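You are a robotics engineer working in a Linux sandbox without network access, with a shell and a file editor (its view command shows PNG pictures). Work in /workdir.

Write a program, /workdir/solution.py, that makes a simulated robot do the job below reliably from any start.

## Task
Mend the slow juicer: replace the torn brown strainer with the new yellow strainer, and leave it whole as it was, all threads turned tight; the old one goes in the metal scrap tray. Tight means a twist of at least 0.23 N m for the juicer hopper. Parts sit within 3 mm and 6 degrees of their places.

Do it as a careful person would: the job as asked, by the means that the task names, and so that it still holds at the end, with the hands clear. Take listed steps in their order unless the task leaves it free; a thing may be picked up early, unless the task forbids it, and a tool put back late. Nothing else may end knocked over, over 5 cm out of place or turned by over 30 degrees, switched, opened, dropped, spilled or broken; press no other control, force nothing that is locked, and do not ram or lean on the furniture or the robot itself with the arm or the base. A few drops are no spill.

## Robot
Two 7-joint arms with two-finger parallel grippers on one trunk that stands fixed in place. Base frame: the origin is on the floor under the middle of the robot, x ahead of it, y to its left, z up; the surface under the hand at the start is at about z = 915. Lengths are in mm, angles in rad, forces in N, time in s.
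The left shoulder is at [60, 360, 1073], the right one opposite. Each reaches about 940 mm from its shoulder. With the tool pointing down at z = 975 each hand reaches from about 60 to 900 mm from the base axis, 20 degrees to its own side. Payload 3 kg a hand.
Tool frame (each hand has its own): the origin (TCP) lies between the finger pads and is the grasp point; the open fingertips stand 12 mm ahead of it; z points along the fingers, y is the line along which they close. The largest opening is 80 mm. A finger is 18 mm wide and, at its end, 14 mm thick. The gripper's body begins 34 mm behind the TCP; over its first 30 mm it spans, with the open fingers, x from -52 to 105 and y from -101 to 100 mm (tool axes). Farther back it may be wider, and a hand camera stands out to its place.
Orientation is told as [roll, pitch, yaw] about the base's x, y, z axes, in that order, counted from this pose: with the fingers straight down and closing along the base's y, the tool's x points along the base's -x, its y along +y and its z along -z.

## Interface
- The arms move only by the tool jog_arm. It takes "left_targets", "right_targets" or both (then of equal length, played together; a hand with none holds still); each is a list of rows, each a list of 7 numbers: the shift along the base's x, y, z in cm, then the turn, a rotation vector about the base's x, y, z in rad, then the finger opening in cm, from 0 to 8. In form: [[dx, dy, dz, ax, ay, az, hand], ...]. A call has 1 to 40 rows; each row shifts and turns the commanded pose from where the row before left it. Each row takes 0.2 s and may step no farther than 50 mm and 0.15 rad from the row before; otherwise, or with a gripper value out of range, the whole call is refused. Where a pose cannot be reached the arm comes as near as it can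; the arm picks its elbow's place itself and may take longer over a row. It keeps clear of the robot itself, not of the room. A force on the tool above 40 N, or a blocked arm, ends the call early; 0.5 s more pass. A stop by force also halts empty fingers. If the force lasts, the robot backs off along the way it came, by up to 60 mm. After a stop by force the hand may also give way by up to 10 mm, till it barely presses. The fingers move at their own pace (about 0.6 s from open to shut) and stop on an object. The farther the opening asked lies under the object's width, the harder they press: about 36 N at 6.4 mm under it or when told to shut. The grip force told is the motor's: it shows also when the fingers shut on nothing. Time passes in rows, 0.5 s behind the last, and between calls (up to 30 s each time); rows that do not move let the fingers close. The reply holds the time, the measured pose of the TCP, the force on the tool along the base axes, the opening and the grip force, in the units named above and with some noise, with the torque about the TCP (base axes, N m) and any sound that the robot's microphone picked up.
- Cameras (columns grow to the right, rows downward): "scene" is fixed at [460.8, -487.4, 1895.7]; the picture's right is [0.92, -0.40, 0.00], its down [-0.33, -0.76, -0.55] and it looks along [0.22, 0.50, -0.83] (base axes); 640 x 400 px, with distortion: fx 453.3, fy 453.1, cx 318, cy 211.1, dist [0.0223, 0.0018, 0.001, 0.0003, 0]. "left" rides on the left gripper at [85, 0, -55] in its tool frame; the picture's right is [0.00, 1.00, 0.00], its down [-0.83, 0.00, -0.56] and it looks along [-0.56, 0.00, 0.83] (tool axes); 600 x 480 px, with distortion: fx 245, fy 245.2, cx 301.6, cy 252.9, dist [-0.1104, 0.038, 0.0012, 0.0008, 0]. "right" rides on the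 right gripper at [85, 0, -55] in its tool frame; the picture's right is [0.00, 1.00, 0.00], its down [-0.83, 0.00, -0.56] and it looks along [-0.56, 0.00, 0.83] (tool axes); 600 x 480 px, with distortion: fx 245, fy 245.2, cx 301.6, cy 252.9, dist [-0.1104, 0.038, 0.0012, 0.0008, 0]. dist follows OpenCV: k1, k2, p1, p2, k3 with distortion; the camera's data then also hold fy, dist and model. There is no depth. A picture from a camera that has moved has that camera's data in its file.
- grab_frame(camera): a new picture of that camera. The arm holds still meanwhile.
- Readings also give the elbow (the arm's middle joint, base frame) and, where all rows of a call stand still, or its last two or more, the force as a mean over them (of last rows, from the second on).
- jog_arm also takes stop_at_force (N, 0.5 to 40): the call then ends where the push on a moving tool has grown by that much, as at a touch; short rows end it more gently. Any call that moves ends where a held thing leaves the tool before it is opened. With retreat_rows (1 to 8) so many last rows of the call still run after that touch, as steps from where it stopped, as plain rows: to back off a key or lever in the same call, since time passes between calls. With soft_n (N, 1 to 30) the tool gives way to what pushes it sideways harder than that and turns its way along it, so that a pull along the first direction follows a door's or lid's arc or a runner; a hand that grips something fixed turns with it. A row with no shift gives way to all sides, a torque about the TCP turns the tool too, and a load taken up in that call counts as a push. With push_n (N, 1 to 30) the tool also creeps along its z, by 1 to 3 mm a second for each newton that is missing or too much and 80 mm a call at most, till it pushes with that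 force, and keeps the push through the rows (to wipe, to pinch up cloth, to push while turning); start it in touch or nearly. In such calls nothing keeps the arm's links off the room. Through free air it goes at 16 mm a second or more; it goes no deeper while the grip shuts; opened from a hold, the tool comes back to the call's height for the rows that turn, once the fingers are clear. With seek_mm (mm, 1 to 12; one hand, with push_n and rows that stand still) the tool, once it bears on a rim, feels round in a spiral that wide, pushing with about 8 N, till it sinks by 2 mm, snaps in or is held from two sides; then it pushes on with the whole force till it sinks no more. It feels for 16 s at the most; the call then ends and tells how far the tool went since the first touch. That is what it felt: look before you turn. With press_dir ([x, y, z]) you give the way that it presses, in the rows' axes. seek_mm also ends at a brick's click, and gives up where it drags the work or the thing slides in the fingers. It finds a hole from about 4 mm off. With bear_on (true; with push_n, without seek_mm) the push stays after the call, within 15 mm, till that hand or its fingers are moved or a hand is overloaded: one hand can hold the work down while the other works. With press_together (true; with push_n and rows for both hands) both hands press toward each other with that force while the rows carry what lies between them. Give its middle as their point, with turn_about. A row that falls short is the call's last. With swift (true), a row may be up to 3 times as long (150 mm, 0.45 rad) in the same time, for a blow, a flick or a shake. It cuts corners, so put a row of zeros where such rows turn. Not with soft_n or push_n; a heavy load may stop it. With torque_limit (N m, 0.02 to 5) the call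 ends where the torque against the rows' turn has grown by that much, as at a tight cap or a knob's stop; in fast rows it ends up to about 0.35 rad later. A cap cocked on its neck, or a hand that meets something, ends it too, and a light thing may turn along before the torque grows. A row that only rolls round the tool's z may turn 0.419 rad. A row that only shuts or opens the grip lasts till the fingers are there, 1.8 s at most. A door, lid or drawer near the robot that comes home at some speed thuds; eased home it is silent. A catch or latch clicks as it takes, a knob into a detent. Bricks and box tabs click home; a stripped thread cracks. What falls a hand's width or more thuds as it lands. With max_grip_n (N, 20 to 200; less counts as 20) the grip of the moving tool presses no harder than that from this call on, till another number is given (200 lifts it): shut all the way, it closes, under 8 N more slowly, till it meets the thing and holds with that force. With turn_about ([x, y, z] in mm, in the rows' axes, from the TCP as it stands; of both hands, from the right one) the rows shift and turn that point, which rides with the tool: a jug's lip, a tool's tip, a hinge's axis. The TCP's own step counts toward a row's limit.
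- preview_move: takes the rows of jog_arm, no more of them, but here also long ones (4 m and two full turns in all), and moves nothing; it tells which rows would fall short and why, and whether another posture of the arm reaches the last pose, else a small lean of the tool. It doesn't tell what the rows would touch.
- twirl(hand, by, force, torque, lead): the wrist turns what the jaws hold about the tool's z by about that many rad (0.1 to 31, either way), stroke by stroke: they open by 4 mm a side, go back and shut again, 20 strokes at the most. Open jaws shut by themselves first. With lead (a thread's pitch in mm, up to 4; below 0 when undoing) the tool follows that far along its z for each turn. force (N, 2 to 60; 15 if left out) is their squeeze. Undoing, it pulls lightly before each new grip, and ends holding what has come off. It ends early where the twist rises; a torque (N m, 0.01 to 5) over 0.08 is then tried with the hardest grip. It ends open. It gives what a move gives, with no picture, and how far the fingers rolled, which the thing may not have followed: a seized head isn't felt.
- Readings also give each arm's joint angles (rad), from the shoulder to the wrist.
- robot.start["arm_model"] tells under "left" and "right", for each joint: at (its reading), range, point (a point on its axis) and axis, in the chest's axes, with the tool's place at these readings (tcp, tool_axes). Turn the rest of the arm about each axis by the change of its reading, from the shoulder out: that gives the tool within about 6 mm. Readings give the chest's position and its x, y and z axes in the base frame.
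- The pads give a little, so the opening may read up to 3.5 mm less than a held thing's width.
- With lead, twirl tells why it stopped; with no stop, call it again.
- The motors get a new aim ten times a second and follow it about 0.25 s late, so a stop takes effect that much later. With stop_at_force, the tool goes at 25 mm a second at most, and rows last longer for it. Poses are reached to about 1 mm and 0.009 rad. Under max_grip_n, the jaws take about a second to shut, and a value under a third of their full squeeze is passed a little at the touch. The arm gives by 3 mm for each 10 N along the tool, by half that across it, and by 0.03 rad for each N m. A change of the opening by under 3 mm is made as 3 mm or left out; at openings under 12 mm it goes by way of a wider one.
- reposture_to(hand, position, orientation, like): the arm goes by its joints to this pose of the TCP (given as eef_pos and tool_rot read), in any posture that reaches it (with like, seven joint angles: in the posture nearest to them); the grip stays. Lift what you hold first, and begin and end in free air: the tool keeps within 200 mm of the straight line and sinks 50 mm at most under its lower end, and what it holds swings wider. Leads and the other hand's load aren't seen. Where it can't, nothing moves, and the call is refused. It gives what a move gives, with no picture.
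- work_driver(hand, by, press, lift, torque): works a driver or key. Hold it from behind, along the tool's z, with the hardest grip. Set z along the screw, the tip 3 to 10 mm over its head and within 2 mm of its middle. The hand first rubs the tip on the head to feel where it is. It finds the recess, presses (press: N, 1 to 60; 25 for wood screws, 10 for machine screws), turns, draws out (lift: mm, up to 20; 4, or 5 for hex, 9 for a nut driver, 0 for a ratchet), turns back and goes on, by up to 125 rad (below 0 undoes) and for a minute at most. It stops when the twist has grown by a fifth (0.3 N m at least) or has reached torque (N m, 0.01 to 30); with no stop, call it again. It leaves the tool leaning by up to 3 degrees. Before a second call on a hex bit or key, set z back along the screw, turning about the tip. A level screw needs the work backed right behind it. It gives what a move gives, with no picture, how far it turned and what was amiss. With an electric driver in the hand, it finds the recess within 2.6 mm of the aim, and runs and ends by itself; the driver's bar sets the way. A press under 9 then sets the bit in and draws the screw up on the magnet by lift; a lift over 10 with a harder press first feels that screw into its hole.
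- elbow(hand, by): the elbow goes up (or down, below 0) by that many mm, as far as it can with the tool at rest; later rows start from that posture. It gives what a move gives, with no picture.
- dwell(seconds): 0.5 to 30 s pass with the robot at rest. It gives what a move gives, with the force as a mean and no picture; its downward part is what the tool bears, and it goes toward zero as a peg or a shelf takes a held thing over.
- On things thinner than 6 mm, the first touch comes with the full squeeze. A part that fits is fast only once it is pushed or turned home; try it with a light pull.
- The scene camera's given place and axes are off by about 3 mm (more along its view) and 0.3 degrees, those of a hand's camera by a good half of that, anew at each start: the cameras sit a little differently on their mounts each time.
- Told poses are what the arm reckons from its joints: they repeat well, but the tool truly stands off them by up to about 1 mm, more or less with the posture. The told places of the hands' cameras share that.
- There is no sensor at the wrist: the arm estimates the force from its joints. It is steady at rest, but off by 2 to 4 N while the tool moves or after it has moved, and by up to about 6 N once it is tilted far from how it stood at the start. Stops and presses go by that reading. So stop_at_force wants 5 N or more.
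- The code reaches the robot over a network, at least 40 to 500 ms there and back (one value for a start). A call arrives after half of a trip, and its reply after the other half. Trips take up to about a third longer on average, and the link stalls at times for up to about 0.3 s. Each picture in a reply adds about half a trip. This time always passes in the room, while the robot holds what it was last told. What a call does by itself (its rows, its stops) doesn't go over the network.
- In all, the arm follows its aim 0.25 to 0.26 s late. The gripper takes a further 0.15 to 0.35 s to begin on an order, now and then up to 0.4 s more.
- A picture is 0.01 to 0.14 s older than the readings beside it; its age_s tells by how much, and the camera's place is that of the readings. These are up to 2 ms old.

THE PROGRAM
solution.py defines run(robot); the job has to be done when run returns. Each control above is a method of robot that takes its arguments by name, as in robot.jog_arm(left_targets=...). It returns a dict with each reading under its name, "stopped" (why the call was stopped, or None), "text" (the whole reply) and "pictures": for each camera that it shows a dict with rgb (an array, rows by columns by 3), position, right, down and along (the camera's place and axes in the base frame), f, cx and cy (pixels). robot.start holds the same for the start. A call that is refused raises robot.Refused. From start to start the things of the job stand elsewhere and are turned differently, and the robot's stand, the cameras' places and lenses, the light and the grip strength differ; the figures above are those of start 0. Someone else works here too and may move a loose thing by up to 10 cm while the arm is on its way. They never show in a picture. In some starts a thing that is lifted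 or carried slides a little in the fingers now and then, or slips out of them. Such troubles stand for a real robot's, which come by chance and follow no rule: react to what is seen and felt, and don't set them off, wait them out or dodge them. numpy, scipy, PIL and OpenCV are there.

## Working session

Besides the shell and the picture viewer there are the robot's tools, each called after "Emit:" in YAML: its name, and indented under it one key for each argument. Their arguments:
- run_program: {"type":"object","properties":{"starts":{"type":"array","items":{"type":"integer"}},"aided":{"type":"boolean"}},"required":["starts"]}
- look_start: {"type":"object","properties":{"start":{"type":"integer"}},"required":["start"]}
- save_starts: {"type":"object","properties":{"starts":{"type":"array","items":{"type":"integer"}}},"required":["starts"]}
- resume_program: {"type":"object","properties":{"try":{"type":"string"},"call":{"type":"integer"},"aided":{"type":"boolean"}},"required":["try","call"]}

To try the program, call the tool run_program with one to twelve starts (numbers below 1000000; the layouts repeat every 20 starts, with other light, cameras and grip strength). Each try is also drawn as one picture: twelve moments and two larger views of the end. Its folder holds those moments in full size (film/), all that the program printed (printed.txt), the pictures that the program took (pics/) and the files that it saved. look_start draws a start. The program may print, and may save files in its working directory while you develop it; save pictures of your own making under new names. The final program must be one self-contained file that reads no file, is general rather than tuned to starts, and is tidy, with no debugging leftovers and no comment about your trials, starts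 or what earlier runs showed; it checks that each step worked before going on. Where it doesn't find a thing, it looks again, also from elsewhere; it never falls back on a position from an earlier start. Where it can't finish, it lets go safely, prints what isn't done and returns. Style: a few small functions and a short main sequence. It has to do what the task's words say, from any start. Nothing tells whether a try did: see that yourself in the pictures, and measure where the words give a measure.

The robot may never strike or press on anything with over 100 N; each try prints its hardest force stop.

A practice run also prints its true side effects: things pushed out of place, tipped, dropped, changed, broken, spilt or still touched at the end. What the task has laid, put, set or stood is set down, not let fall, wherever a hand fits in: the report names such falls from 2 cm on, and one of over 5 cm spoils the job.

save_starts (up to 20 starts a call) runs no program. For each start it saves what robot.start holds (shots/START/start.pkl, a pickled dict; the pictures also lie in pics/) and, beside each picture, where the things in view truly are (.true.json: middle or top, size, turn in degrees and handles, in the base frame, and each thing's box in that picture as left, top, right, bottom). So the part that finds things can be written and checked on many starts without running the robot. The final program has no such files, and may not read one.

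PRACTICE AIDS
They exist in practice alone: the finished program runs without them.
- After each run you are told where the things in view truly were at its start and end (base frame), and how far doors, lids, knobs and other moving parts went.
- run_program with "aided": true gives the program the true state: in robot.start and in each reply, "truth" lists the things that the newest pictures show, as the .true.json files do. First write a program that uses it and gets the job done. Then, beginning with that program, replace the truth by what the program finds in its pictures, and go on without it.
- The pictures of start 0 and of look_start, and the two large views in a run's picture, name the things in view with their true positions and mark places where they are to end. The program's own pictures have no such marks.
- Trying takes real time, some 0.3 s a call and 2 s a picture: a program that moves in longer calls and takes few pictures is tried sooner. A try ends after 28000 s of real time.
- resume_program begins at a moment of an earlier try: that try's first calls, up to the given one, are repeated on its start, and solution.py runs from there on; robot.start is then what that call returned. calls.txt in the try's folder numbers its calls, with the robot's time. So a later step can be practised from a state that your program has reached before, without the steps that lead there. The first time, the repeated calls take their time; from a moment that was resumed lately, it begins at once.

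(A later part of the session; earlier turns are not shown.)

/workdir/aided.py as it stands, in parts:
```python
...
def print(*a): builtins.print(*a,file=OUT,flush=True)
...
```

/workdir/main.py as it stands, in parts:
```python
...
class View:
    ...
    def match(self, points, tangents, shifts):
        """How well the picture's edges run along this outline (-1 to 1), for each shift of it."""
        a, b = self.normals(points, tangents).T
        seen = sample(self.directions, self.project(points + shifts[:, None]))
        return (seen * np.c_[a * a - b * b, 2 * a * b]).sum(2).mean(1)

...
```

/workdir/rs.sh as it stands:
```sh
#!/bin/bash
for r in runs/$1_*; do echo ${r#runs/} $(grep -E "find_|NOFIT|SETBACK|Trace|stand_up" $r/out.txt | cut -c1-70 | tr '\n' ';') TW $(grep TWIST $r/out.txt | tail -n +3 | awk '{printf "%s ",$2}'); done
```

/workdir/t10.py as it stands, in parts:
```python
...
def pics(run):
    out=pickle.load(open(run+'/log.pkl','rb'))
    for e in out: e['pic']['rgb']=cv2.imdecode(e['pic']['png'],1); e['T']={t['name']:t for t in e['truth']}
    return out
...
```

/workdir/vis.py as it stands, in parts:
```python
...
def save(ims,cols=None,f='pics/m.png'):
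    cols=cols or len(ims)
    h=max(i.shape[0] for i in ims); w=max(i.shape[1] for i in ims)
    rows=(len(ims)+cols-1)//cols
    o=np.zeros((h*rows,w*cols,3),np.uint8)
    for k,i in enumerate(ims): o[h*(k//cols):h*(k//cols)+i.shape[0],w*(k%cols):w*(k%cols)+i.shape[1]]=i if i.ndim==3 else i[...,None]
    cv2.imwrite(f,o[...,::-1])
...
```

Emit:
run_program:
  starts: [53,66,67,7,12,38]
  aided: true

```text
start 53: the program ran to its end; ended at 410 s after 228 calls; force stops 0; side effects: none; picture: runs/023_start53/film.png
truly, at the start (base frame, mm): slow juicer middle [575.0, 84.0, 1017.0], turned -49.0 degrees; new yellow strainer middle [539.0, 371.0, 958.0], turned 137.0 degrees; juicer pusher middle [574.0, 85.0, 1180.0], turned -49.0 degrees; juicer hopper middle [574.0, 85.0, 1152.0], turned -49.0 degrees; torn brown strainer middle [574.0, 85.0, 1082.0], turned -49.0 degrees; scrap tray top [586.0, -237.0, 919.0], turned -65.0 degrees
truly, at the end (base frame, mm): slow juicer middle [575.0, 84.0, 1017.0], turned -50.0 degrees; new yellow strainer middle [573.0, 85.0, 1082.0], turned 120.0 degrees; juicer pusher middle [573.0, 85.0, 1180.0], turned -37.0 degrees; juicer hopper middle [574.0, 85.0, 1152.0], turned -49.0 degrees; torn brown strainer middle [580.0, -238.0, 955.0], turned -76.0 degrees; scrap tray top [586.0, -237.0, 919.0], turned -65.0 degrees; metal scrap tray middle [586.0, -237.0, 929.0], turned -65.0 degrees; small white board middle [621.0, 332.0, 919.0], turned -101.0 degrees
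truly, parts that move: salad spinner lid turns from 0 (shut) to 100 (open) degrees: -0 at the start, -0 to -0 on the way, -0 at the end; hand coffee mill grounds drawer slides from 0 (shut) to 75 (open) mm: 0 at the start, 0 to 0 on the way, 0 at the end; salad spinner basket turns from 0 (shut) to 90 (open) degrees: 0 at the start, 0 to 0 on the way, 0 at the end; salad spinner crank turns from 0 (shut) to 360 (open) degrees: -0 at the start, -0 to -0 on the way, -0 at the end; hand coffee mill crank turns from 0 (shut) to 360 (open) degrees: 0 at the start, 0 to 0 on the way, 0 at the end

start 66: the program ran to its end; ended at 389 s after 214 calls; force stops 0; side effects: none; picture: runs/023_start66/film.png
truly, at the start (base frame, mm): slow juicer middle [571.0, 69.0, 1017.0], turned -86.0 degrees; new yellow strainer middle [564.0, 298.0, 960.0], turned -22.0 degrees; juicer pusher middle [570.0, 70.0, 1180.0], turned -86.0 degrees; juicer hopper middle [570.0, 70.0, 1152.0], turned -86.0 degrees; scrap tray top [553.0, -182.0, 919.0], turned -113.0 degrees; small white board middle [566.0, 337.0, 919.0], turned -56.0 degrees
truly, at the end (base frame, mm): slow juicer middle [570.0, 66.0, 1017.0], turned -92.0 degrees; new yellow strainer middle [569.0, 66.0, 1082.0], turned -50.0 degrees; juicer pusher middle [569.0, 67.0, 1180.0], turned -86.0 degrees; juicer hopper middle [570.0, 67.0, 1152.0], turned -91.0 degrees; torn brown strainer middle [551.0, -182.0, 955.0], turned -106.0 degrees; scrap tray top [553.0, -182.0, 919.0], turned -113.0 degrees; small white board middle [566.0, 337.0, 919.0], turned -56.0 degrees; metal scrap tray middle [553.0, -182.0, 929.0], turned -113.0 degrees
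truly, parts that move: hand coffee mill crank turns from 0 (shut) to 360 (open) degrees: 0 at the start, 0 to 0 on the way, 0 at the end; salad spinner lid turns from 0 (shut) to 100 (open) degrees: -0 at the start, -0 to -0 on the way, -0 at the end; salad spinner basket turns from 0 (shut) to 90 (open) degrees: 0 at the start, 0 to 0 on the way, 0 at the end; hand coffee mill grounds drawer slides from 0 (shut) to 75 (open) mm: 0 at the start, 0 to 0 on the way, 0 at the end; salad spinner crank turns from 0 (shut) to 360 (open) degrees: -0 at the start, -0 to -0 on the way, -0 at the end

start 67: the program ran to its end; ended at 368 s after 224 calls; force stops 0; side effects: none; picture: runs/023_start67/film.png
truly, at the start (base frame, mm): slow juicer middle [656.0, 34.0, 1017.0], turned -157.0 degrees; new yellow strainer middle [658.0, 331.0, 960.0], turned 12.0 degrees; juicer pusher middle [657.0, 34.0, 1180.0], turned -157.0 degrees; juicer hopper middle [657.0, 34.0, 1152.0], turned -157.0 degrees; torn brown strainer middle [657.0, 34.0, 1082.0], turned -157.0 degrees; scrap tray top [568.0, -210.0, 919.0], turned -65.0 degrees
truly, at the end (base frame, mm): slow juicer middle [654.0, 34.0, 1017.0], turned -160.0 degrees; new yellow strainer middle [655.0, 35.0, 1082.0], turned -17.0 degrees; juicer pusher middle [654.0, 34.0, 1180.0], turned -156.0 degrees; juicer hopper middle [655.0, 35.0, 1152.0], turned -158.0 degrees; torn brown strainer middle [565.0, -210.0, 955.0], turned -174.0 degrees; scrap tray top [568.0, -210.0, 919.0], turned -65.0 degrees; metal scrap tray middle [568.0, -210.0, 929.0], turned -65.0 degrees; small white board middle [621.0, 333.0, 919.0], turned -94.0 degrees
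truly, parts that move: salad spinner lid turns from 0 (shut) to 100 (open) degrees: -0 at the start, -0 to -0 on the way, -0 at the end; hand coffee mill grounds drawer slides from 0 (shut) to 75 (open) mm: 0 at the start, 0 to 0 on the way, 0 at the end; salad spinner basket turns from 0 (shut) to 90 (open) degrees: 0 at the start, 0 to 0 on the way, 0 at the end; salad spinner crank turns from 0 (shut) to 360 (open) degrees: -0 at the start, -0 to -0 on the way, -0 at the end; hand coffee mill crank turns from 0 (shut) to 360 (open) degrees: 0 at the start, 0 to 0 on the way, 0 at the end

start 7: the program ran to its end; ended at 670 s after 400 calls; force stops 0; side effects: juicer torn was dropped, not set down; picture: runs/023_start7/film.png
truly, at the start (base frame, mm): slow juicer middle [656.0, 33.0, 1017.0], turned -157.0 degrees; new yellow strainer middle [658.0, 331.0, 960.0], turned 12.0 degrees; juicer pusher middle [657.0, 34.0, 1180.0], turned -157.0 degrees; juicer hopper middle [657.0, 34.0, 1152.0], turned -157.0 degrees; torn brown strainer middle [657.0, 34.0, 1082.0], turned -157.0 degrees; scrap tray top [568.0, -210.0, 919.0], turned -65.0 degrees
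truly, at the end (base frame, mm): slow juicer middle [656.0, 33.0, 1017.0], turned -157.0 degrees; new yellow strainer middle [658.0, 331.0, 960.0], turned 12.0 degrees; juicer auger middle [799.0, 423.0, 951.0], turned -124.0 degrees; juicer pusher middle [751.0, 506.0, 955.0], turned -116.0 degrees; juicer hopper middle [822.0, 214.0, 957.0], turned -140.0 degrees; torn brown strainer middle [571.0, -195.0, 959.0], turned 163.0 degrees; scrap tray top [570.0, -210.0, 919.0], turned -65.0 degrees; metal scrap tray middle [570.0, -210.0, 929.0], turned -65.0 degrees; small white board middle [621.0, 333.0, 919.0], turned -94.0 degrees
truly, parts that move: salad spinner lid turns from 0 (shut) to 100 (open) degrees: -0 at the start, -0 to -0 on the way, -0 at the end; hand coffee mill grounds drawer slides from 0 (shut) to 75 (open) mm: 0 at the start, 0 to 0 on the way, 0 at the end; salad spinner basket turns from 0 (shut) to 90 (open) degrees: 0 at the start, 0 to 0 on the way, 0 at the end; salad spinner crank turns from 0 (shut) to 360 (open) degrees: -0 at the start, -0 to -0 on the way, -0 at the end
setback: the torn strainer does not stand in the tray
setback: the torn strainer could not be pinned down
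setback: the torn strainer could not be pinned down
setback: the torn strainer could not be pinned down
setback: the torn strainer could not be pinned down
setback: the torn strainer could not be pinned down
setback: the torn strainer could not be pinned down
setback: the torn strainer could not be pinned down
Stopped because the torn strainer could not be pinned down. Not done: put the torn strainer in the tray; fit the new strainer; fit the auger; fit the hopper; fit the pusher.

start 12: the program ran to its end; ended at 402 s after 224 calls; force stops 0; side effects: none; picture: runs/023_start12/film.png
truly, at the start (base frame, mm): slow juicer middle [576.0, 41.0, 1017.0], turned -98.0 degrees; new yellow strainer middle [542.0, 243.0, 957.0], turned -180.0 degrees; juicer pusher middle [576.0, 42.0, 1180.0], turned -98.0 degrees; juicer hopper middle [576.0, 42.0, 1152.0], turned -98.0 degrees; torn brown strainer middle [576.0, 42.0, 1082.0], turned -98.0 degrees; scrap tray top [537.0, -183.0, 919.0], turned -90.0 degrees
truly, at the end (base frame, mm): slow juicer middle [577.0, 42.0, 1017.0], turned -99.0 degrees; new yellow strainer middle [577.0, 44.0, 1082.0], turned 161.0 degrees; juicer pusher middle [576.0, 43.0, 1180.0], turned -98.0 degrees; juicer hopper middle [577.0, 43.0, 1152.0], turned -99.0 degrees; torn brown strainer middle [538.0, -184.0, 955.0], turned -116.0 degrees; scrap tray top [537.0, -183.0, 919.0], turned -90.0 degrees; small white board middle [589.0, 335.0, 919.0], turned -91.0 degrees; metal scrap tray middle [537.0, -183.0, 929.0], turned -90.0 degrees
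truly, parts that move: salad spinner lid turns from 0 (shut) to 100 (open) degrees: -0 at the start, -0 to -0 on the way, -0 at the end; salad spinner basket turns from 0 (shut) to 90 (open) degrees: 0 at the start, 0 to 0 on the way, 0 at the end; hand coffee mill grounds drawer slides from 0 (shut) to 75 (open) mm: 0 at the start, 0 to 0 on the way, 0 at the end; salad spinner crank turns from 0 (shut) to 360 (open) degrees: -0 at the start, -0 to -0 on the way, -0 at the end

start 38: the program ran to its end; ended at 391 s after 214 calls; force stops 0; side effects: none; picture: runs/023_start38/film.png
truly, at the start (base frame, mm): slow juicer middle [545.0, 109.0, 1017.0], turned -98.0 degrees; new yellow strainer middle [563.0, 317.0, 960.0], turned 59.0 degrees; juicer pusher middle [545.0, 110.0, 1180.0], turned -98.0 degrees; juicer hopper middle [545.0, 110.0, 1152.0], turned -98.0 degrees; scrap tray top [499.0, -180.0, 919.0], turned -87.0 degrees; metal scrap tray middle [499.0, -180.0, 929.0], turned -87.0 degrees
truly, at the end (base frame, mm): slow juicer middle [545.0, 109.0, 1017.0], turned -99.0 degrees; new yellow strainer middle [545.0, 111.0, 1082.0], turned 36.0 degrees; juicer pusher middle [545.0, 110.0, 1180.0], turned -98.0 degrees; juicer hopper middle [545.0, 111.0, 1152.0], turned -98.0 degrees; torn brown strainer middle [499.0, -182.0, 955.0], turned -120.0 degrees; scrap tray top [499.0, -180.0, 919.0], turned -87.0 degrees; small white board middle [524.0, 351.0, 919.0], turned -66.0 degrees; metal scrap tray middle [499.0, -180.0, 929.0], turned -87.0 degrees
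truly, parts that move: salad spinner lid turns from 0 (shut) to 100 (open) degrees: -0 at the start, -0 to -0 on the way, -0 at the end; salad spinner basket turns from 0 (shut) to 90 (open) degrees: 0 at the start, 0 to 0 on the way, 0 at the end; salad spinner crank turns from 0 (shut) to 360 (open) degrees: -0 at the start, -0 to -0 on the way, -0 at the end; hand coffee mill grounds drawer slides from 0 (shut) to 75 (open) mm: 0 at the start, 0 to 0 on the way, 0 at the end
```

```bash
cd /workdir; ./rs.sh 023 | cut -c1-600; grep -h "EMPTY_BOWL" runs/023_*/out.txt; grep -n "scrap right" runs/023_start7/out.txt
```

```text
023_start12 > find_juicer_again left; TW 0.27 0.34 0.80
023_start38 > find_juicer_again left; TW 0.61 0.73 0.45
023_start53 > find_juicer_again left; NOFIT PLUG 0.08 [769.1 525.7 995. ] [-0. -0.] err [-15.9 83.7 -0. ;> find_again left pusher; TW 0.65 0.91 0.76
023_start66 > find_juicer_again left; TW 0.30 0.78 0.79
023_start67 > find_juicer_again left; NOFIT PLUG 0.07 [723.7 483.5 995.1] [-0. -0.] err [-17.3 58.5 0.1;> find_again left pusher; TW 0.56 0.44 0.74
023_start7 NOFIT BASKET 0.44 [ 616.1 -182.5 990.7] [ 4.5 -11.6] err [ 48.3 ; NOFIT BASKET 0.47 [ 529.2 -207.4 990.4] [ 5. -10.1] err [ 46.1 ; NOFIT BASKET no guesses; NOFIT BASKET no guesses;SETBACK scrap the torn strainer does not stand in the tray; NOFIT BASKET 0.27 [ 593.2 -213.4 992.1] [-11.6 2.1] err [ 47.5 -;> find_again right torn strainer; NOFIT BASKET 0.46 [ 615.1 -182.3 986.7] [-5.6 -3.7] err [ 53.7 2; NOFIT BASKET 0.25 [ 576.6 -238.9 965.9] [-53. 13.4] err [ 39. -5;> find_again right torn strainer; NOFIT BASKET 0.30 [ 529.9 -198.9 987. ] [-14.1 0. ] err [-32.2 -; NOFIT BASKET 0.49 [
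  FIT EMPTY_BOWL 0.79 [ 575.9   42.  1120. ] [ 0. -0.] err [-0.1  1.  -0. ]
  FIT EMPTY_BOWL 0.80 [ 544.4  109.8 1120. ] [ 0. -0.] err [-0.7  0.8  0. ]
  FIT EMPTY_BOWL 0.82 [ 574.9   85.5 1120. ] [0. 0.] err [-0.1  1.5  0. ]
  FIT EMPTY_BOWL 0.79 [ 568.8   70.8 1120. ] [ 0. -0.] err [-1.2  1.8 -0. ]
  FIT EMPTY_BOWL 0.80 [ 656.3   34.8 1120. ] [0. 0.] err [0.3 0.8 0. ]
124:> scrap right
```

View /workdir/runs/023_start7/film.png

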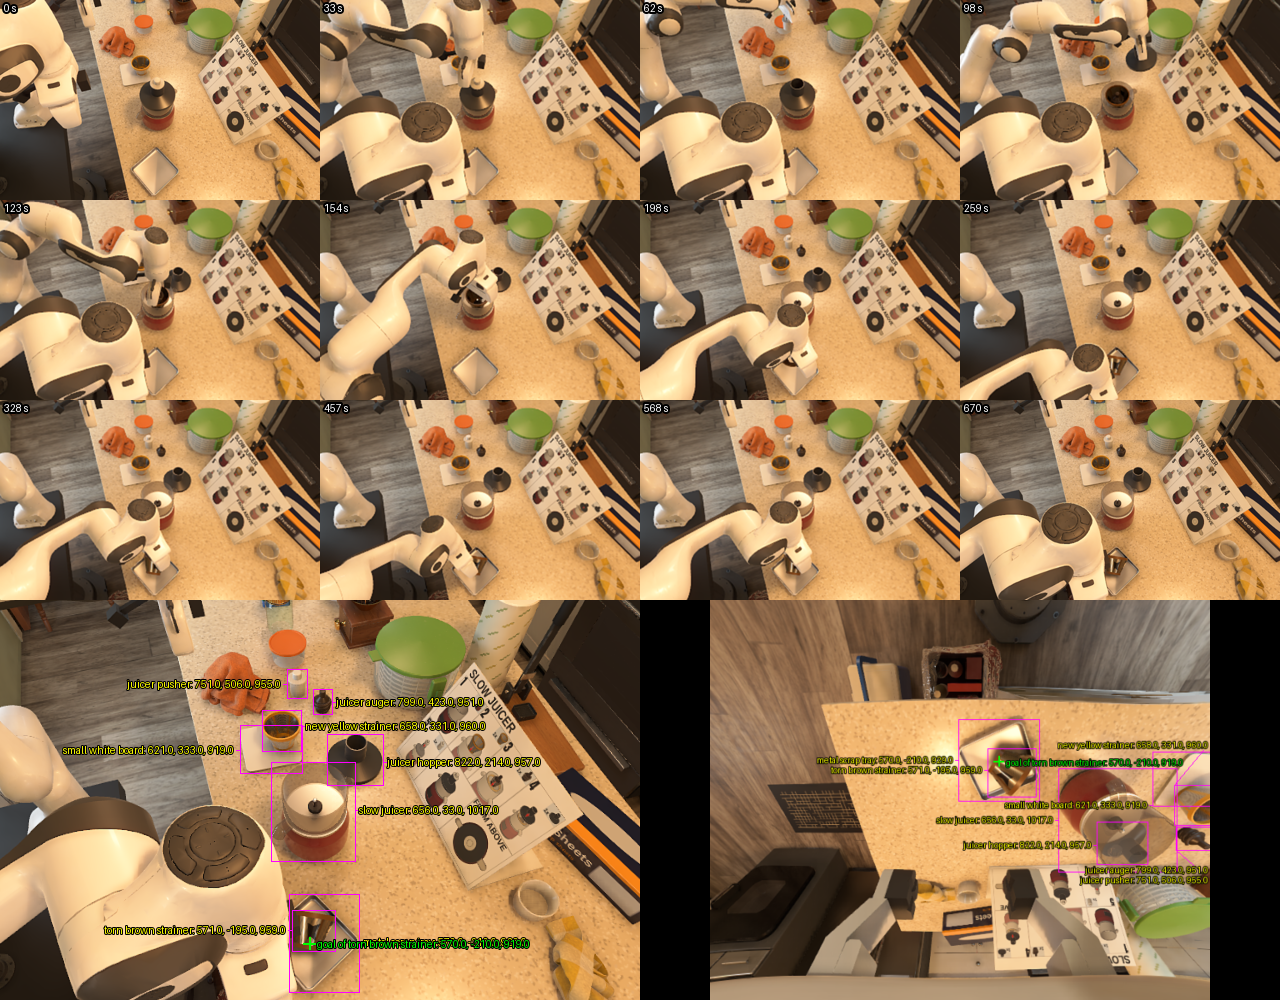

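```bash
cd /workdir; sed -n 104,175p runs/023_start7/out.txt | cut -c1-260; cat t10.py
```

```text
  PIC 13
  FIT BASKET 0.77 [ 655.6   32.8 1118.8] [-0.1  0.1] err [-1.4 -1.3  0.8]
  81 r12 t=158.7 p=[635.5, 19.2, 1165.5] r=[-0.003, -0.007, -0.82] F=[0.9, -0.6, 0.3] Tz=-0.05 w=80.0  
  82 r1 t=159.6 p=[635.4, 18.8, 1165.6] r=[-0.003, -0.007, -0.817] F=[0.7, -0.5, 0.4] Tz=-0.07 w=80.0  
  PIC 14
  FIT BASKET 0.80 [ 655.    33.9 1118.9] [0.1 0.2] err [-2.  -0.3  0.9]
  CAL [-0.7  0.4  0.8] [655.8  33.6   0. ]
> pick right torn strainer
  84 r2 t=161.7 p=[635.4, 18.8, 1165.6] r=[-0.003, -0.007, -0.817] F=[0.7, -0.5, 0.4] Tz=-0.06 w=44.9  
  85 r12 t=164.8 p=[643.5, 24.3, 1160.3] r=[0.005, -0.047, 0.585] F=[-1.0, 0.6, 1.8] Tz=-0.01 w=44.9  
  86 r1 t=165.6 p=[643.4, 24.3, 1160.6] r=[0.005, -0.047, 0.581] F=[-0.9, 0.6, 1.9] Tz=0.03 w=44.9  
  PIC 15
  FIT BASKET 0.74 [ 655.6   33.6 1118.2] [-0.1  0.1] err [-1.4 -0.5  0.2]
  88 r2 t=167.4 p=[655.6, 33.8, 1140.3] r=[-0.007, -0.047, 0.59] F=[-1.9, -1.6, 0.0] Tz=0.07 w=44.9  
  89 r6 t=169.3 p=[655.8, 34.1, 1119.4] r=[-0.007, -0.047, 0.59] F=[1.4, -2.0, 0.8] Tz=0.0 w=44.9  
  90 r2 t=175.3 p=[655.8, 33.9, 1119.8] r=[-0.009, -0.049, 0.59] F=[1.6, -2.3, 1.6] Tz=-0.01 w=63.4  
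  91 r4 t=176.8 p=[655.6, 34.2, 1133.9] r=[-0.007, -0.047, 0.59] F=[-0.4, -1.9, -1.1] Tz=-0.02 w=63.4  
  92 r1 t=177.6 p=[655.6, 34.2, 1133.8] r=[-0.007, -0.047, 0.59] F=[-0.4, -2.0, -1.1] Tz=-0.02 w=63.4  
  PIC 16
  FIT BASKET 0.79 [ 655.1   34.4 1132.5] [0.4 0.2] err [-1.1 -0.8  0.5]
> scrap right
  94 r4 t=179.5 p=[655.2, 33.9, 1212.5] r=[-0.007, -0.047, 0.59] F=[-0.5, 0.0, -0.5] Tz=-0.05 w=63.4  
  95 r14 t=183.2 p=[565.9, -210.6, 1116.8] r=[-0.007, -0.052, 0.277] F=[1.0, -1.6, -0.5] Tz=0.02 w=63.6  
  96 r1 t=184.0 p=[565.9, -211.0, 1117.7] r=[-0.006, -0.054, 0.279] F=[1.4, -1.8, -1.4] Tz=-0.11 w=63.6  
  PIC 17
  FIT BASKET 0.81 [ 565.6 -211.  1116.4] [-0.  -0.2] err [-0.4  0.1  0.4]
  TRAY 0.70 [ 567. -210.  943.]
> set_down right [ 567. -210.  919.]
  98 r5 t=187.1 p=[567.5, -209.7, 1028.0] r=[-0.01, -0.059, 0.289] F=[0.9, -0.4, -0.4] Tz=-0.05 w=63.6  
  99 r17 t=190.6 p=[567.5, -209.5, 992.6] r=[-0.011, -0.058, 0.288] F=[-0.3, -1.0, 2.9] Tz=-0.08 w=63.6 STOP in row 15 (right hand): the force on the tool changed by as much as was asked; the commanded pose now lies on the row's li 
  100 r1 t=191.5 p=[567.6, -209.8, 993.7] r=[-0.011, -0.058, 0.29] F=[0.1, -0.8, 1.2] Tz=-0.12 w=63.6  
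  101 r6 t=194.4 p=[567.6, -209.8, 994.1] r=[-0.011, -0.058, 0.288] F=[0.1, -0.5, 0.7] Tz=-0.13 w=44.7  
  102 r3 t=195.8 p=[567.3, -209.6, 1039.6] r=[-0.01, -0.059, 0.29] F=[1.2, -1.3, 0.4] Tz=-0.14 w=44.7  
  103 r6 t=197.8 p=[566.9, -209.7, 1140.9] r=[0.0, 0.005, 0.288] F=[-0.5, -1.2, -1.3] Tz=-0.11 w=44.7  
  104 r1 t=198.7 p=[567.0, -209.7, 1140.7] r=[0.0, 0.005, 0.288] F=[-0.5, -1.2, -1.3] Tz=-0.09 w=44.7  
  PIC 18
  NOFIT BASKET 0.44 [ 616.1 -182.5  990.7] [  4.5 -11.6] err [  48.3   25.8 -146.5]
  TRAY 0.69 [ 566. -212.  943.]
  106 r5 t=201.8 p=[481.5, -235.6, 1140.9] r=[0.0, 0.0, 0.288] F=[1.5, 1.1, -1.0] Tz=-0.01 w=44.7  
  107 r1 t=202.6 p=[481.5, -235.5, 1140.5] r=[0.0, 0.0, 0.288] F=[1.2, 1.2, -1.1] Tz=-0.04 w=44.7  
  PIC 19
  NOFIT BASKET 0.47 [ 529.2 -207.4  990.4] [  5.  -10.1] err [  46.1   25.9 -146.9]
  TRAY 0.43 [ 550. -218.  943.]
  109 r9 t=206.3 p=[529.7, -84.8, 1167.6] r=[-0.002, 0.003, 0.529] F=[0.5, -1.0, 0.9] Tz=0.01 w=44.7  
  110 r1 t=207.2 p=[529.8, -85.1, 1167.5] r=[0.0, 0.003, 0.527] F=[0.5, -0.9, 0.9] Tz=0.02 w=44.7  
  PIC 20
  NOFIT BASKET no guesses
  TRAY 0.94 [ 566. -212.  943.]
  112 r14 t=211.4 p=[603.7, -334.0, 1141.4] r=[0.004, -0.002, 0.049] F=[-0.2, 0.2, 1.4] Tz=-0.07 w=44.7  
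  113 r1 t=212.3 p=[604.1, -334.1, 1141.1] r=[0.003, -0.002, 0.051] F=[-0.6, -0.1, 0.7] Tz=-0.07 w=44.7  
  PIC 21
  NOFIT BASKET no guesses
  TRAY 0.90 [ 566. -212.  943.]
SETBACK scrap the torn strainer does not stand in the tray
> recover right torn strainer
  115 r2 t=214.1 p=[604.1, -334.1, 1141.1] r=[0.003, -0.002, 0.051] F=[-0.6, -0.1, 0.7] Tz=-0.07 w=44.7  
  116 r1 t=214.9 p=[604.1, -334.1, 1141.1] r=[0.003, -0.002, 0.051] F=[-0.6, -0.1, 0.7] Tz=-0.06 w=44.7  
> pick right torn strainer
  117 r2 t=216.0 p=[604.1, -334.1, 1141.1] r=[0.003, -0.002, 0.051] F=[-0.5, -0.1, 0.7] Tz=-0.07 w=44.7  
  118 r9 t=218.5 p=[552.9, -214.1, 1051.9] r=[-0.002, -0.054, 0.29] F=[-0.6, -1.2, -0.3] Tz=0.0 w=44.7  
  119 r1 t=219.4 p=[552.7, -213.8, 1034.2] r=[0.0, -0.051, 0.288] F=[-0.8, -0.6, 1.8] Tz=-0.03 w=44.7  
  120 r1 t=220.2 p=[552.9, -213.8, 1034.0] r=[-0.001, -0.051, 0.288] F=[-0.6, 0.1, 1.5] Tz=-0.07 w=44.7  
  PIC 22
  NOFIT BASKET 0.27 [ 593.2 -213.4  992.1] [-11.6   2.1] err [ 47.5  -9.7 -38.2]
> find_again right torn strainer
  122 r6 t=223.0 p=[567.4, -209.1, 1140.6] r=[-0.002, 0.007, 0.29] F=[-1.8, 1.5, -2.6] Tz=-0.14 w=44.7  
  123 r1 t=223.9 p=[567.1, -209.2, 1141.1] r=[0.0, 0.004, 0.29] F=[-1.8, 1.4, -2.7] Tz=-0.13 w=44.7  
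  PIC 23
  NOFIT BASKET 0.46 [ 615.1 -182.3  986.7] [-5.6 -3.7] err [  53.7   21.  -151.1]
  FIT BASKET 0.51 [ 581.7 -269.9  965.7] [ 17.4 -52.2] err [   5.7  -36.1 -146.3]
  125 r15 t=238.9 p=[588.7, -288.8, 1052.4] r=[-0.009, 0.798, -1.259] F=[-1.3, -1.6, -0.8] Tz=-0.01 w=44.7  ['heard: thud']
  126 r2 t=239.9 p=[586.9, -288.0, 1025.0] r=[0.002, 0.805, -1.246] F=[-2.4, -1.2, 2.2] Tz=-0.04 w=44.7  
import pickle,glob,cv2,numpy as np,sys
from main import *
from vis import save
def pics(run):
    out=pickle.load(open(run+'/log.pkl','rb'))
    for e in out: e['pic']['rgb']=cv2.imdecode(e['pic']['png'],1); e['T']={t['name']:t for t in e['truth']}
    return out
def view(e): return View(e['pic'],e['width'],e['R']@e['err'])
H={'juicer hopper':(42.5,54,HOPPER),'juicer pusher':(40,24.3,PUSHER),'juicer auger':(36,17.2,AUGER),'new yellow strainer':(36,63.3,NEW),'torn brown strainer':(36,63.3,OLD)}
if __name__=='__main__':
    for run in sorted(glob.glob('runs/02[1]_*')+glob.glob('runs/017*')):
        o=[]
        for e in pics(run):
            for n,(h,w,p) in H.items():
                if n in e['T'] and abs(e['width']-w)<3.5 and apart(e['T'][n]['centre'],e['p'])<15:
                    o.append('%s:%s %.0f'%(e['name'],n.split()[-1][:3],e['p'][2]-(e['T'][n]['centre'][2]+h)-p.grip))
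        print(run[5:],o)
    P=pics('runs/021_start26'); Q=pics('runs/021_start30')
    save([P[22]['pic']['rgb'],Q[22]['pic']['rgb']])
```

```bash
cd /workdir; python -c "
from t10 import *
P=pics('runs/023_start7')
for k in (16,17,18,19,20,21,22,23,24): 
    t=P[k]['T'].get('torn brown strainer'); print(k,P[k]['p'],t and {a:b for a,b in t.items() if a not in('name','box')})
save([P[k]['pic']['rgb'] for k in (17,18,22,24)])
"
```

```text
16 [ 655.6   34.2 1133.8] {'centre': [656.0, 35.0, 1096.0], 'size': [100.0, 100.0, 72.0], 'yaw': -157.0, 'tilt': 0, 'foot_top_z': [1060.0, 1133.0]}
17 [ 565.9 -211.  1117.7] {'centre': [566.0, -211.0, 1080.0], 'size': [100.0, 100.0, 72.0], 'yaw': -175.0, 'tilt': 0, 'foot_top_z': [1044.0, 1117.0]}
18 [ 567.  -209.7 1140.7] {'centre': [565.0, -201.0, 1102.0], 'size': [100.0, 100.0, 72.0], 'yaw': -177.0, 'tilt': 3, 'foot_top_z': [1063.0, 1141.0]}
19 [ 481.5 -235.5 1140.5] {'centre': [480.0, -227.0, 1102.0], 'size': [100.0, 100.0, 72.0], 'yaw': -177.0, 'tilt': 3, 'foot_top_z': [1063.0, 1141.0]}
20 [ 529.8  -85.1 1167.5] {'centre': [526.0, -77.0, 1129.0], 'size': [100.0, 100.0, 72.0], 'yaw': -163.0, 'tilt': 3, 'foot_top_z': [1090.0, 1168.0]}
21 [ 604.1 -334.1 1141.1] {'centre': [605.0, -326.0, 1103.0], 'size': [100.0, 100.0, 72.0], 'yaw': 169.0, 'tilt': 2, 'foot_top_z': [1064.0, 1141.0]}
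22 [ 552.9 -213.8 1034. ] {'centre': [553.0, -205.0, 995.0], 'size': [100.0, 100.0, 72.0], 'yaw': -177.0, 'tilt': 1, 'foot_top_z': [958.0, 1032.0]}
23 [ 567.1 -209.2 1141.1] {'centre': [565.0, -201.0, 1102.0], 'size': [100.0, 100.0, 72.0], 'yaw': -177.0, 'tilt': 3, 'foot_top_z': [1062.0, 1141.0]}
24 [ 587.1 -288.1 1025.3] {'centre': [571.0, -195.0, 959.0], 'size': [100.0, 100.0, 72.0], 'yaw': 163.0, 'tilt': 72, 'foot_top_z': [882.0, 1035.0]}
```

View /workdir/pics/m.png

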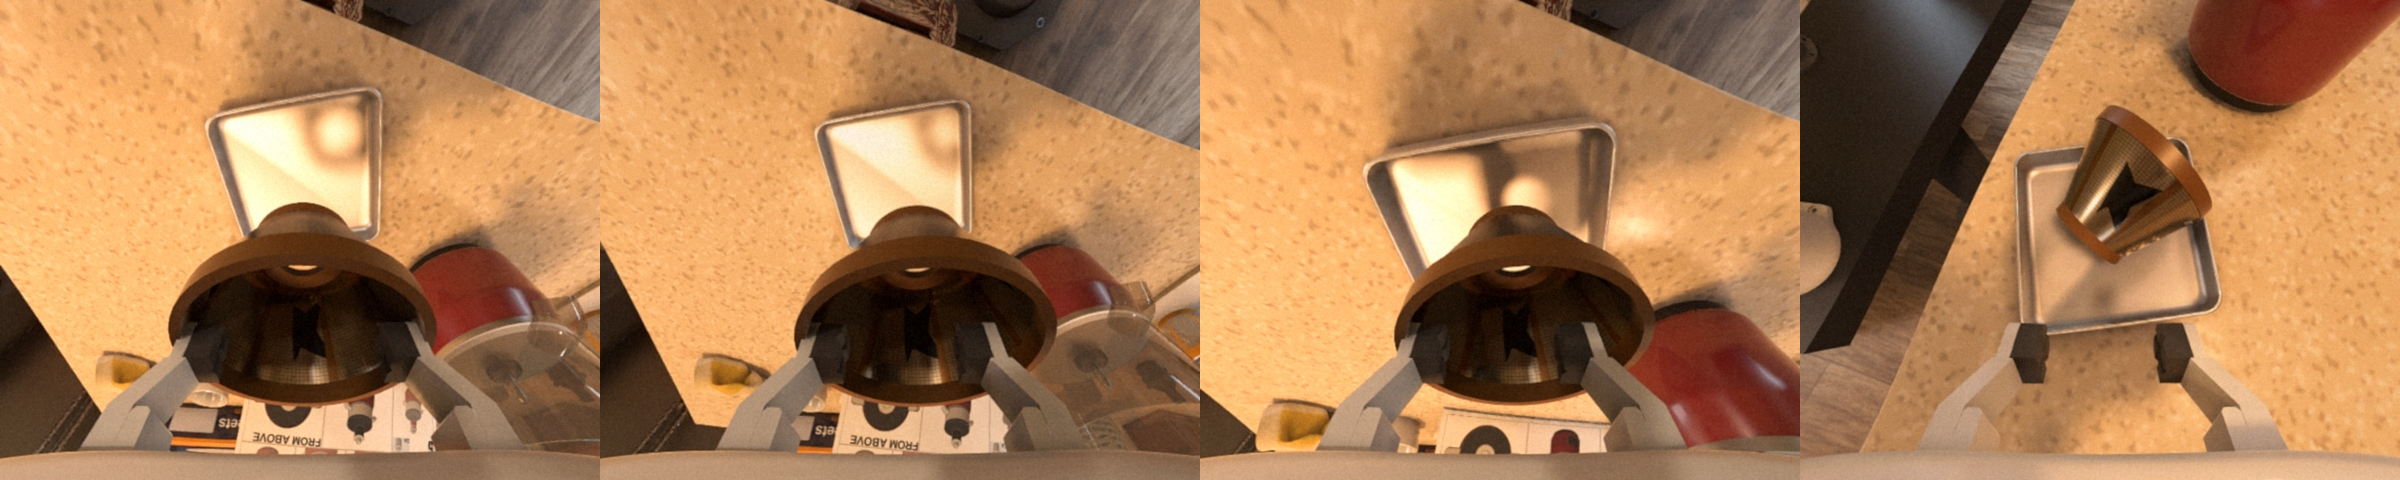

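```bash
cd /workdir; cat > solution.py <<'EOF'
import numpy as np
def run(robot):
    def j(rows,**k):
        r=robot.jog_arm(right_targets=rows,**k); return r
    def st(tag,r):
        g=robot.grab_frame(camera='right'); t=[t for t in g['truth'] if 'torn' in t['name']]
        print(tag,r['right_eef_pos'],r['right_width'],r['right_grasp_force'],r['right_wrist_force'],t and (t[0]['centre'],t[0]['tilt'],t[0]['yaw']))
    st('start',robot.start)
    st('close',j([[0,0,0,0,0,0,o] for o in (6.5,6,5.5,5,4.5,4.5)]))
    st('up',j([[0,0,1,0,0,0,4.5]]))
    st('down',j([[0,0,-0.3,0,0,0,4.5]]*6,stop_at_force=10))
    st('up',j([[0,0,1.5,0,0,0,4.5]]))
    st('down',j([[0,0,-0.3,0,0,0,4.5]]*8,stop_at_force=10))
    st('close',j([[0,0,0,0,0,0,3]]*2))
    st('up',j([[0,0,1.5,0,0,0,3]]))
EOF
grep -h -A12 "set_down right" runs/022_*/out.txt | grep STOP | cut -c1-120 | awk '{print $NF, $0}' | grep -o "w=[0-9.]*" | tr '\n' ' '
```

```text
w=62.4 w=64.0 w=62.9 w=63.6 w=63.0 w=63.2 w=63.5 w=63.2 w=63.6 w=62.3 w=62.6 
```

Emit:
resume_program:
  try: "runs/023_start7"
  call: 100
  aided: true

```text
start 7: the program ran to its end; ended at 205 s after 15 calls; force stops 0; side effects: none; picture: runs/024_start7/film.png
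truly, at the start (base frame, mm): slow juicer middle [656.0, 33.0, 1017.0], turned -157.0 degrees; new yellow strainer middle [658.0, 331.0, 960.0], turned 12.0 degrees; juicer pusher middle [657.0, 34.0, 1180.0], turned -157.0 degrees; juicer hopper middle [657.0, 34.0, 1152.0], turned -157.0 degrees; torn brown strainer middle [657.0, 34.0, 1082.0], turned -157.0 degrees; scrap tray top [568.0, -210.0, 919.0], turned -65.0 degrees
truly, at the end (base frame, mm): slow juicer middle [656.0, 33.0, 1017.0], turned -157.0 degrees; new yellow strainer middle [658.0, 331.0, 960.0], turned 12.0 degrees; juicer auger middle [799.0, 423.0, 951.0], turned -124.0 degrees; juicer pusher middle [751.0, 506.0, 955.0], turned -116.0 degrees; juicer hopper middle [822.0, 214.0, 957.0], turned -140.0 degrees; torn brown strainer middle [568.0, -205.0, 955.0], turned -180.0 degrees; scrap tray top [568.0, -210.0, 919.0], turned -65.0 degrees; metal scrap tray middle [568.0, -210.0, 929.0], turned -65.0 degrees; small white board middle [621.0, 333.0, 919.0], turned -94.0 degrees
truly, parts that move: hand coffee mill crank turns from 0 (shut) to 360 (open) degrees: 0 at the start, 0 to 0 on the way, 0 at the end; salad spinner lid turns from 0 (shut) to 100 (open) degrees: -0 at the start, -0 to -0 on the way, -0 at the end; hand coffee mill grounds drawer slides from 0 (shut) to 75 (open) mm: 0 at the start, 0 to 0 on the way, 0 at the end; salad spinner basket turns from 0 (shut) to 90 (open) degrees: 0 at the start, 0 to 0 on the way, 0 at the end; salad spinner crank turns from 0 (shut) to 360 (open) degrees: -0 at the start, -0 to -0 on the way, -0 at the end
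start [567.3, -209.7, 993.6] 63.6 0.1 [0.1, -0.8, 1.2] ([568.0, -209.0, 956.0], 0, -175.0)
close [567.3, -209.7, 994.0] 44.7 0.1 [0.1, -1.3, 0.7] ([568.0, -201.0, 956.0], 1, -177.0)
up [567.5, -209.7, 1003.7] 44.7 0.0 [0.5, -1.3, -0.2] ([568.0, -201.0, 966.0], 1, -177.0)
down [567.7, -210.4, 992.6] 44.7 0.1 [-2.0, -1.5, 1.9] ([568.0, -201.0, 956.0], 1, -177.0)
up [567.4, -209.5, 1007.9] 44.7 0.1 [0.8, -2.5, -0.7] ([568.0, -204.0, 955.0], 0, 180.0)
down [567.1, -209.7, 983.2] 44.7 0.1 [2.0, 1.2, 1.6] ([568.0, -205.0, 955.0], 0, -180.0)
close [567.1, -209.7, 983.2] 29.6 0.1 [2.0, 1.1, 1.5] ([568.0, -205.0, 955.0], 0, -180.0)
up [567.0, -209.5, 998.1] 29.6 0.0 [0.0, 0.8, -1.0] ([568.0, -205.0, 955.0], 0, -180.0)
```

```bash
cd /workdir; cat > solution.py <<'EOF'
import numpy as np
def run(robot):
    def j(rows,**k):
        r=robot.jog_arm(right_targets=rows,**k); return r
    def st(tag,r):
        g=robot.grab_frame(camera='right'); t=[t for t in g['truth'] if 'torn' in t['name']]
        print(tag,r['right_eef_pos'],r['right_width'],r['right_grasp_force'],r['right_wrist_force'],t and (t[0]['centre'],t[0]['tilt'],t[0]['yaw']))
    st('close',j([[0,0,0,0,0,0,o] for o in (6.5,6,5.5,5,4.5,4.5)]))
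    st('down',j([[0,0,-0.3,0,0,0,4.5]]*2))
    st('up',j([[0,0,1.5,0,0,0,4.5]]*2))
EOF
```

```text
(no output)
```

Emit:
resume_program:
  try: "runs/023_start7"
  call: 100
  aided: true

```text
start 7: the program ran to its end; ended at 197 s after 6 calls; force stops 0; side effects: none; picture: runs/025_start7/film.png
truly, at the start (base frame, mm): slow juicer middle [656.0, 33.0, 1017.0], turned -157.0 degrees; new yellow strainer middle [658.0, 331.0, 960.0], turned 12.0 degrees; juicer pusher middle [657.0, 34.0, 1180.0], turned -157.0 degrees; juicer hopper middle [657.0, 34.0, 1152.0], turned -157.0 degrees; torn brown strainer middle [657.0, 34.0, 1082.0], turned -157.0 degrees; scrap tray top [568.0, -210.0, 919.0], turned -65.0 degrees
truly, at the end (base frame, mm): slow juicer middle [656.0, 33.0, 1017.0], turned -157.0 degrees; new yellow strainer middle [658.0, 331.0, 960.0], turned 12.0 degrees; juicer auger middle [799.0, 423.0, 951.0], turned -124.0 degrees; juicer pusher middle [751.0, 506.0, 955.0], turned -116.0 degrees; juicer hopper middle [822.0, 214.0, 957.0], turned -140.0 degrees; torn brown strainer middle [568.0, -194.0, 955.0], turned -176.0 degrees; scrap tray top [568.0, -210.0, 919.0], turned -65.0 degrees; metal scrap tray middle [568.0, -210.0, 929.0], turned -65.0 degrees; small white board middle [621.0, 333.0, 919.0], turned -94.0 degrees
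close [567.3, -209.7, 994.0] 44.7 0.2 [0.1, -0.5, 0.7] ([568.0, -201.0, 956.0], 1, -177.0)
down [568.1, -210.5, 992.2] 44.9 1.1 [0.5, -2.7, 9.2] ([568.0, -201.0, 956.0], 2, -177.0)
up [567.0, -210.0, 1018.0] 44.7 0.0 [-1.5, -0.9, -1.6] ([568.0, -194.0, 955.0], 0, -176.0)
```

```bash
cd /workdir; sed -n 175,235p runs/023_start7/out.txt | grep -v "^  [0-9]* r[0-9]" | cut -c1-200; python -c "
from t10 import *
P=pics('runs/023_start7')
print(len(P))
save([P[k]['pic']['rgb'] for k in (25,26,27,28)])
"
```

```text
  PIC 24
  NOFIT BASKET 0.25 [ 576.6 -238.9  965.9] [-53.   13.4] err [ 39.  -52.3  -3.8]
> find_again right torn strainer
  PIC 25
  NOFIT BASKET 0.30 [ 529.9 -198.9  987. ] [-14.1   0. ] err [-32.2  -3.9  -6.9]
  NOFIT BASKET 0.49 [ 586.6 -164.1  966.7] [25.2 48.7] err [-0.3  0.3 -2.7]
  PIC 26
  NOFIT BASKET 0.40 [ 539.1 -199.5  986.7] [-1.5 -4. ] err [-31.   -1.9  -8.2]
  NOFIT BASKET 0.46 [ 587.7 -164.1  966.5] [25.7 48.3] err [ 0.5  0.5 -3.1]
  PIC 27
  FIT BASKET 0.59 [ 554.3 -178.8  986.5] [-10.5  11.5] err [-10.1   8.9  -7.1]
  PIC 28
  NOFIT BASKET 0.42 [ 523.5 -202.4  986. ] [  9.2 -12.4] err [-53.3   0.4  -7.7]
> find_again right torn strainer
  PIC 29
  FIT BASKET 0.56 [ 554.6 -190.   986.3] [  1.7 -16.9] err [-17.4  15.6  -7.1]
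  PIC 30
  NOFIT BASKET 0.31 [ 572.6 -197.   987.1] [-14.2  -1.7] err [10.5 -0.9 -6.8]
> find_again right torn strainer
  PIC 31
  FIT BASKET 0.51 [ 552.5 -186.4  986.5] [-10.7  14.9] err [-11.8  -0.8  -6.6]
  PIC 32
  NOFIT BASKET 0.45 [ 522.  -203.5  985.3] [ 10.8 -11.4] err [-55.8  -1.3  -8.4]
> find_again right torn strainer
  PIC 33
  FIT BASKET 0.54 [ 552.4 -185.7  986.8] [-8.8 13.7] err [-13.    0.8  -6.7]
  PIC 34
  NOFIT BASKET 0.45 [ 521.3 -205.5  987.1] [10.6 -9.6] err [-56.4  -4.4  -6.8]
> find_again right torn strainer
  PIC 35
  FIT BASKET 0.53 [ 551.  -185.8  986.9] [-10.1  12.7] err [-13.6   1.2  -6.6]
SETBACK pick the torn strainer could not be pinned down
> recover right torn strainer
108
```

View /workdir/pics/m.png

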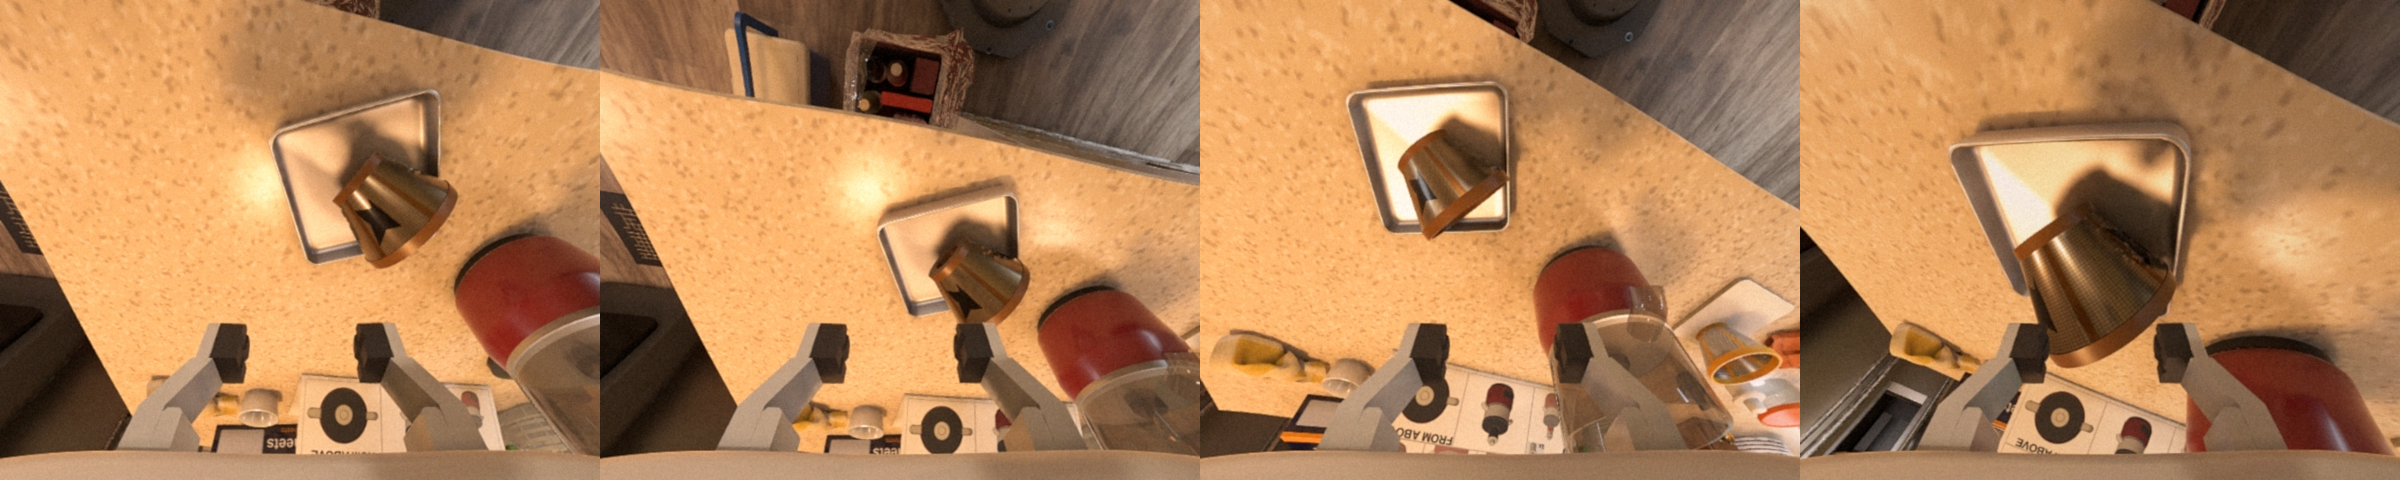

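```bash
cd /workdir; cat > t12.py <<'EOF'
import re,glob,numpy as np,collections,sys
D=collections.defaultdict(list)
for f in sum([glob.glob('runs/%s_*/out.txt'%k) for k in sys.argv[1:]],[]):
    for l in open(f):
        m=re.match(r'\s+(NOFIT|FIT) (\w+) ([-\d.]+) \[(.*?)\] \[(.*?)\] err \[(.*?)\]',l)
        if m:
            e=np.linalg.norm([float(x) for x in m[6].split()]); D[m[2],e<6].append((float(m[3]),f[5:-8]))
for k in sorted(D):
    v=sorted(D[k]); s=[x for x,_ in v]
    print(k,len(v),np.percentile(s,[0,2,10,50,90,100]).round(2), v[:4] if k[1] else v[-4:])
EOF
python t12.py 017 021 022 023
```

```text
('BASKET', np.False_) 102 [0.25 0.3  0.33 0.51 0.79 0.96] [(0.93, '017_start0'), (0.95, '017_start1'), (0.95, '021_start56'), (0.96, '022_start61')]
('BASKET', np.True_) 351 [0.46 0.69 0.75 0.82 0.89 0.96] [(0.46, '023_start7'), (0.49, '023_start7'), (0.58, '022_start26'), (0.6, '017_start0')]
('EMPTY_BOWL', np.True_) 5 [0.79 0.79 0.79 0.8  0.81 0.82] [(0.79, '023_start12'), (0.79, '023_start66'), (0.8, '023_start38'), (0.8, '023_start67')]
('FUNNEL', np.False_) 2 [0.36 0.36 0.37 0.39 0.41 0.42] [(0.36, '021_start26'), (0.42, '021_start26')]
('FUNNEL', np.True_) 229 [0.56 0.57 0.63 0.78 0.81 0.85] [(0.56, '017_start12'), (0.56, '022_start66'), (0.56, '022_start71'), (0.56, '023_start12')]
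('PLUG', np.False_) 9 [0.07 0.07 0.08 0.27 0.35 0.36] [(0.27, '022_start53'), (0.29, '021_start53'), (0.35, '022_start53'), (0.36, '022_start53')]
('PLUG', np.True_) 161 [0.47 0.49 0.52 0.56 0.67 0.75] [(0.47, '023_start66'), (0.48, '017_start0'), (0.48, '022_start66'), (0.49, '022_start64')]
('SCREW', np.True_) 97 [0.47 0.5  0.52 0.56 0.6  0.68] [(0.47, '021_start34'), (0.47, '022_start60'), (0.5, '021_start34'), (0.5, '021_start45')]
('WHOLE_LID', np.False_) 2 [0.69 0.69 0.69 0.7  0.72 0.72] [(0.69, '021_start30'), (0.72, '021_start30')]
('WHOLE_LID', np.True_) 134 [0.5  0.51 0.66 0.7  0.74 0.77] [(0.5, '022_start67'), (0.51, '017_start7'), (0.51, '021_start7'), (0.51, '023_start67')]
```

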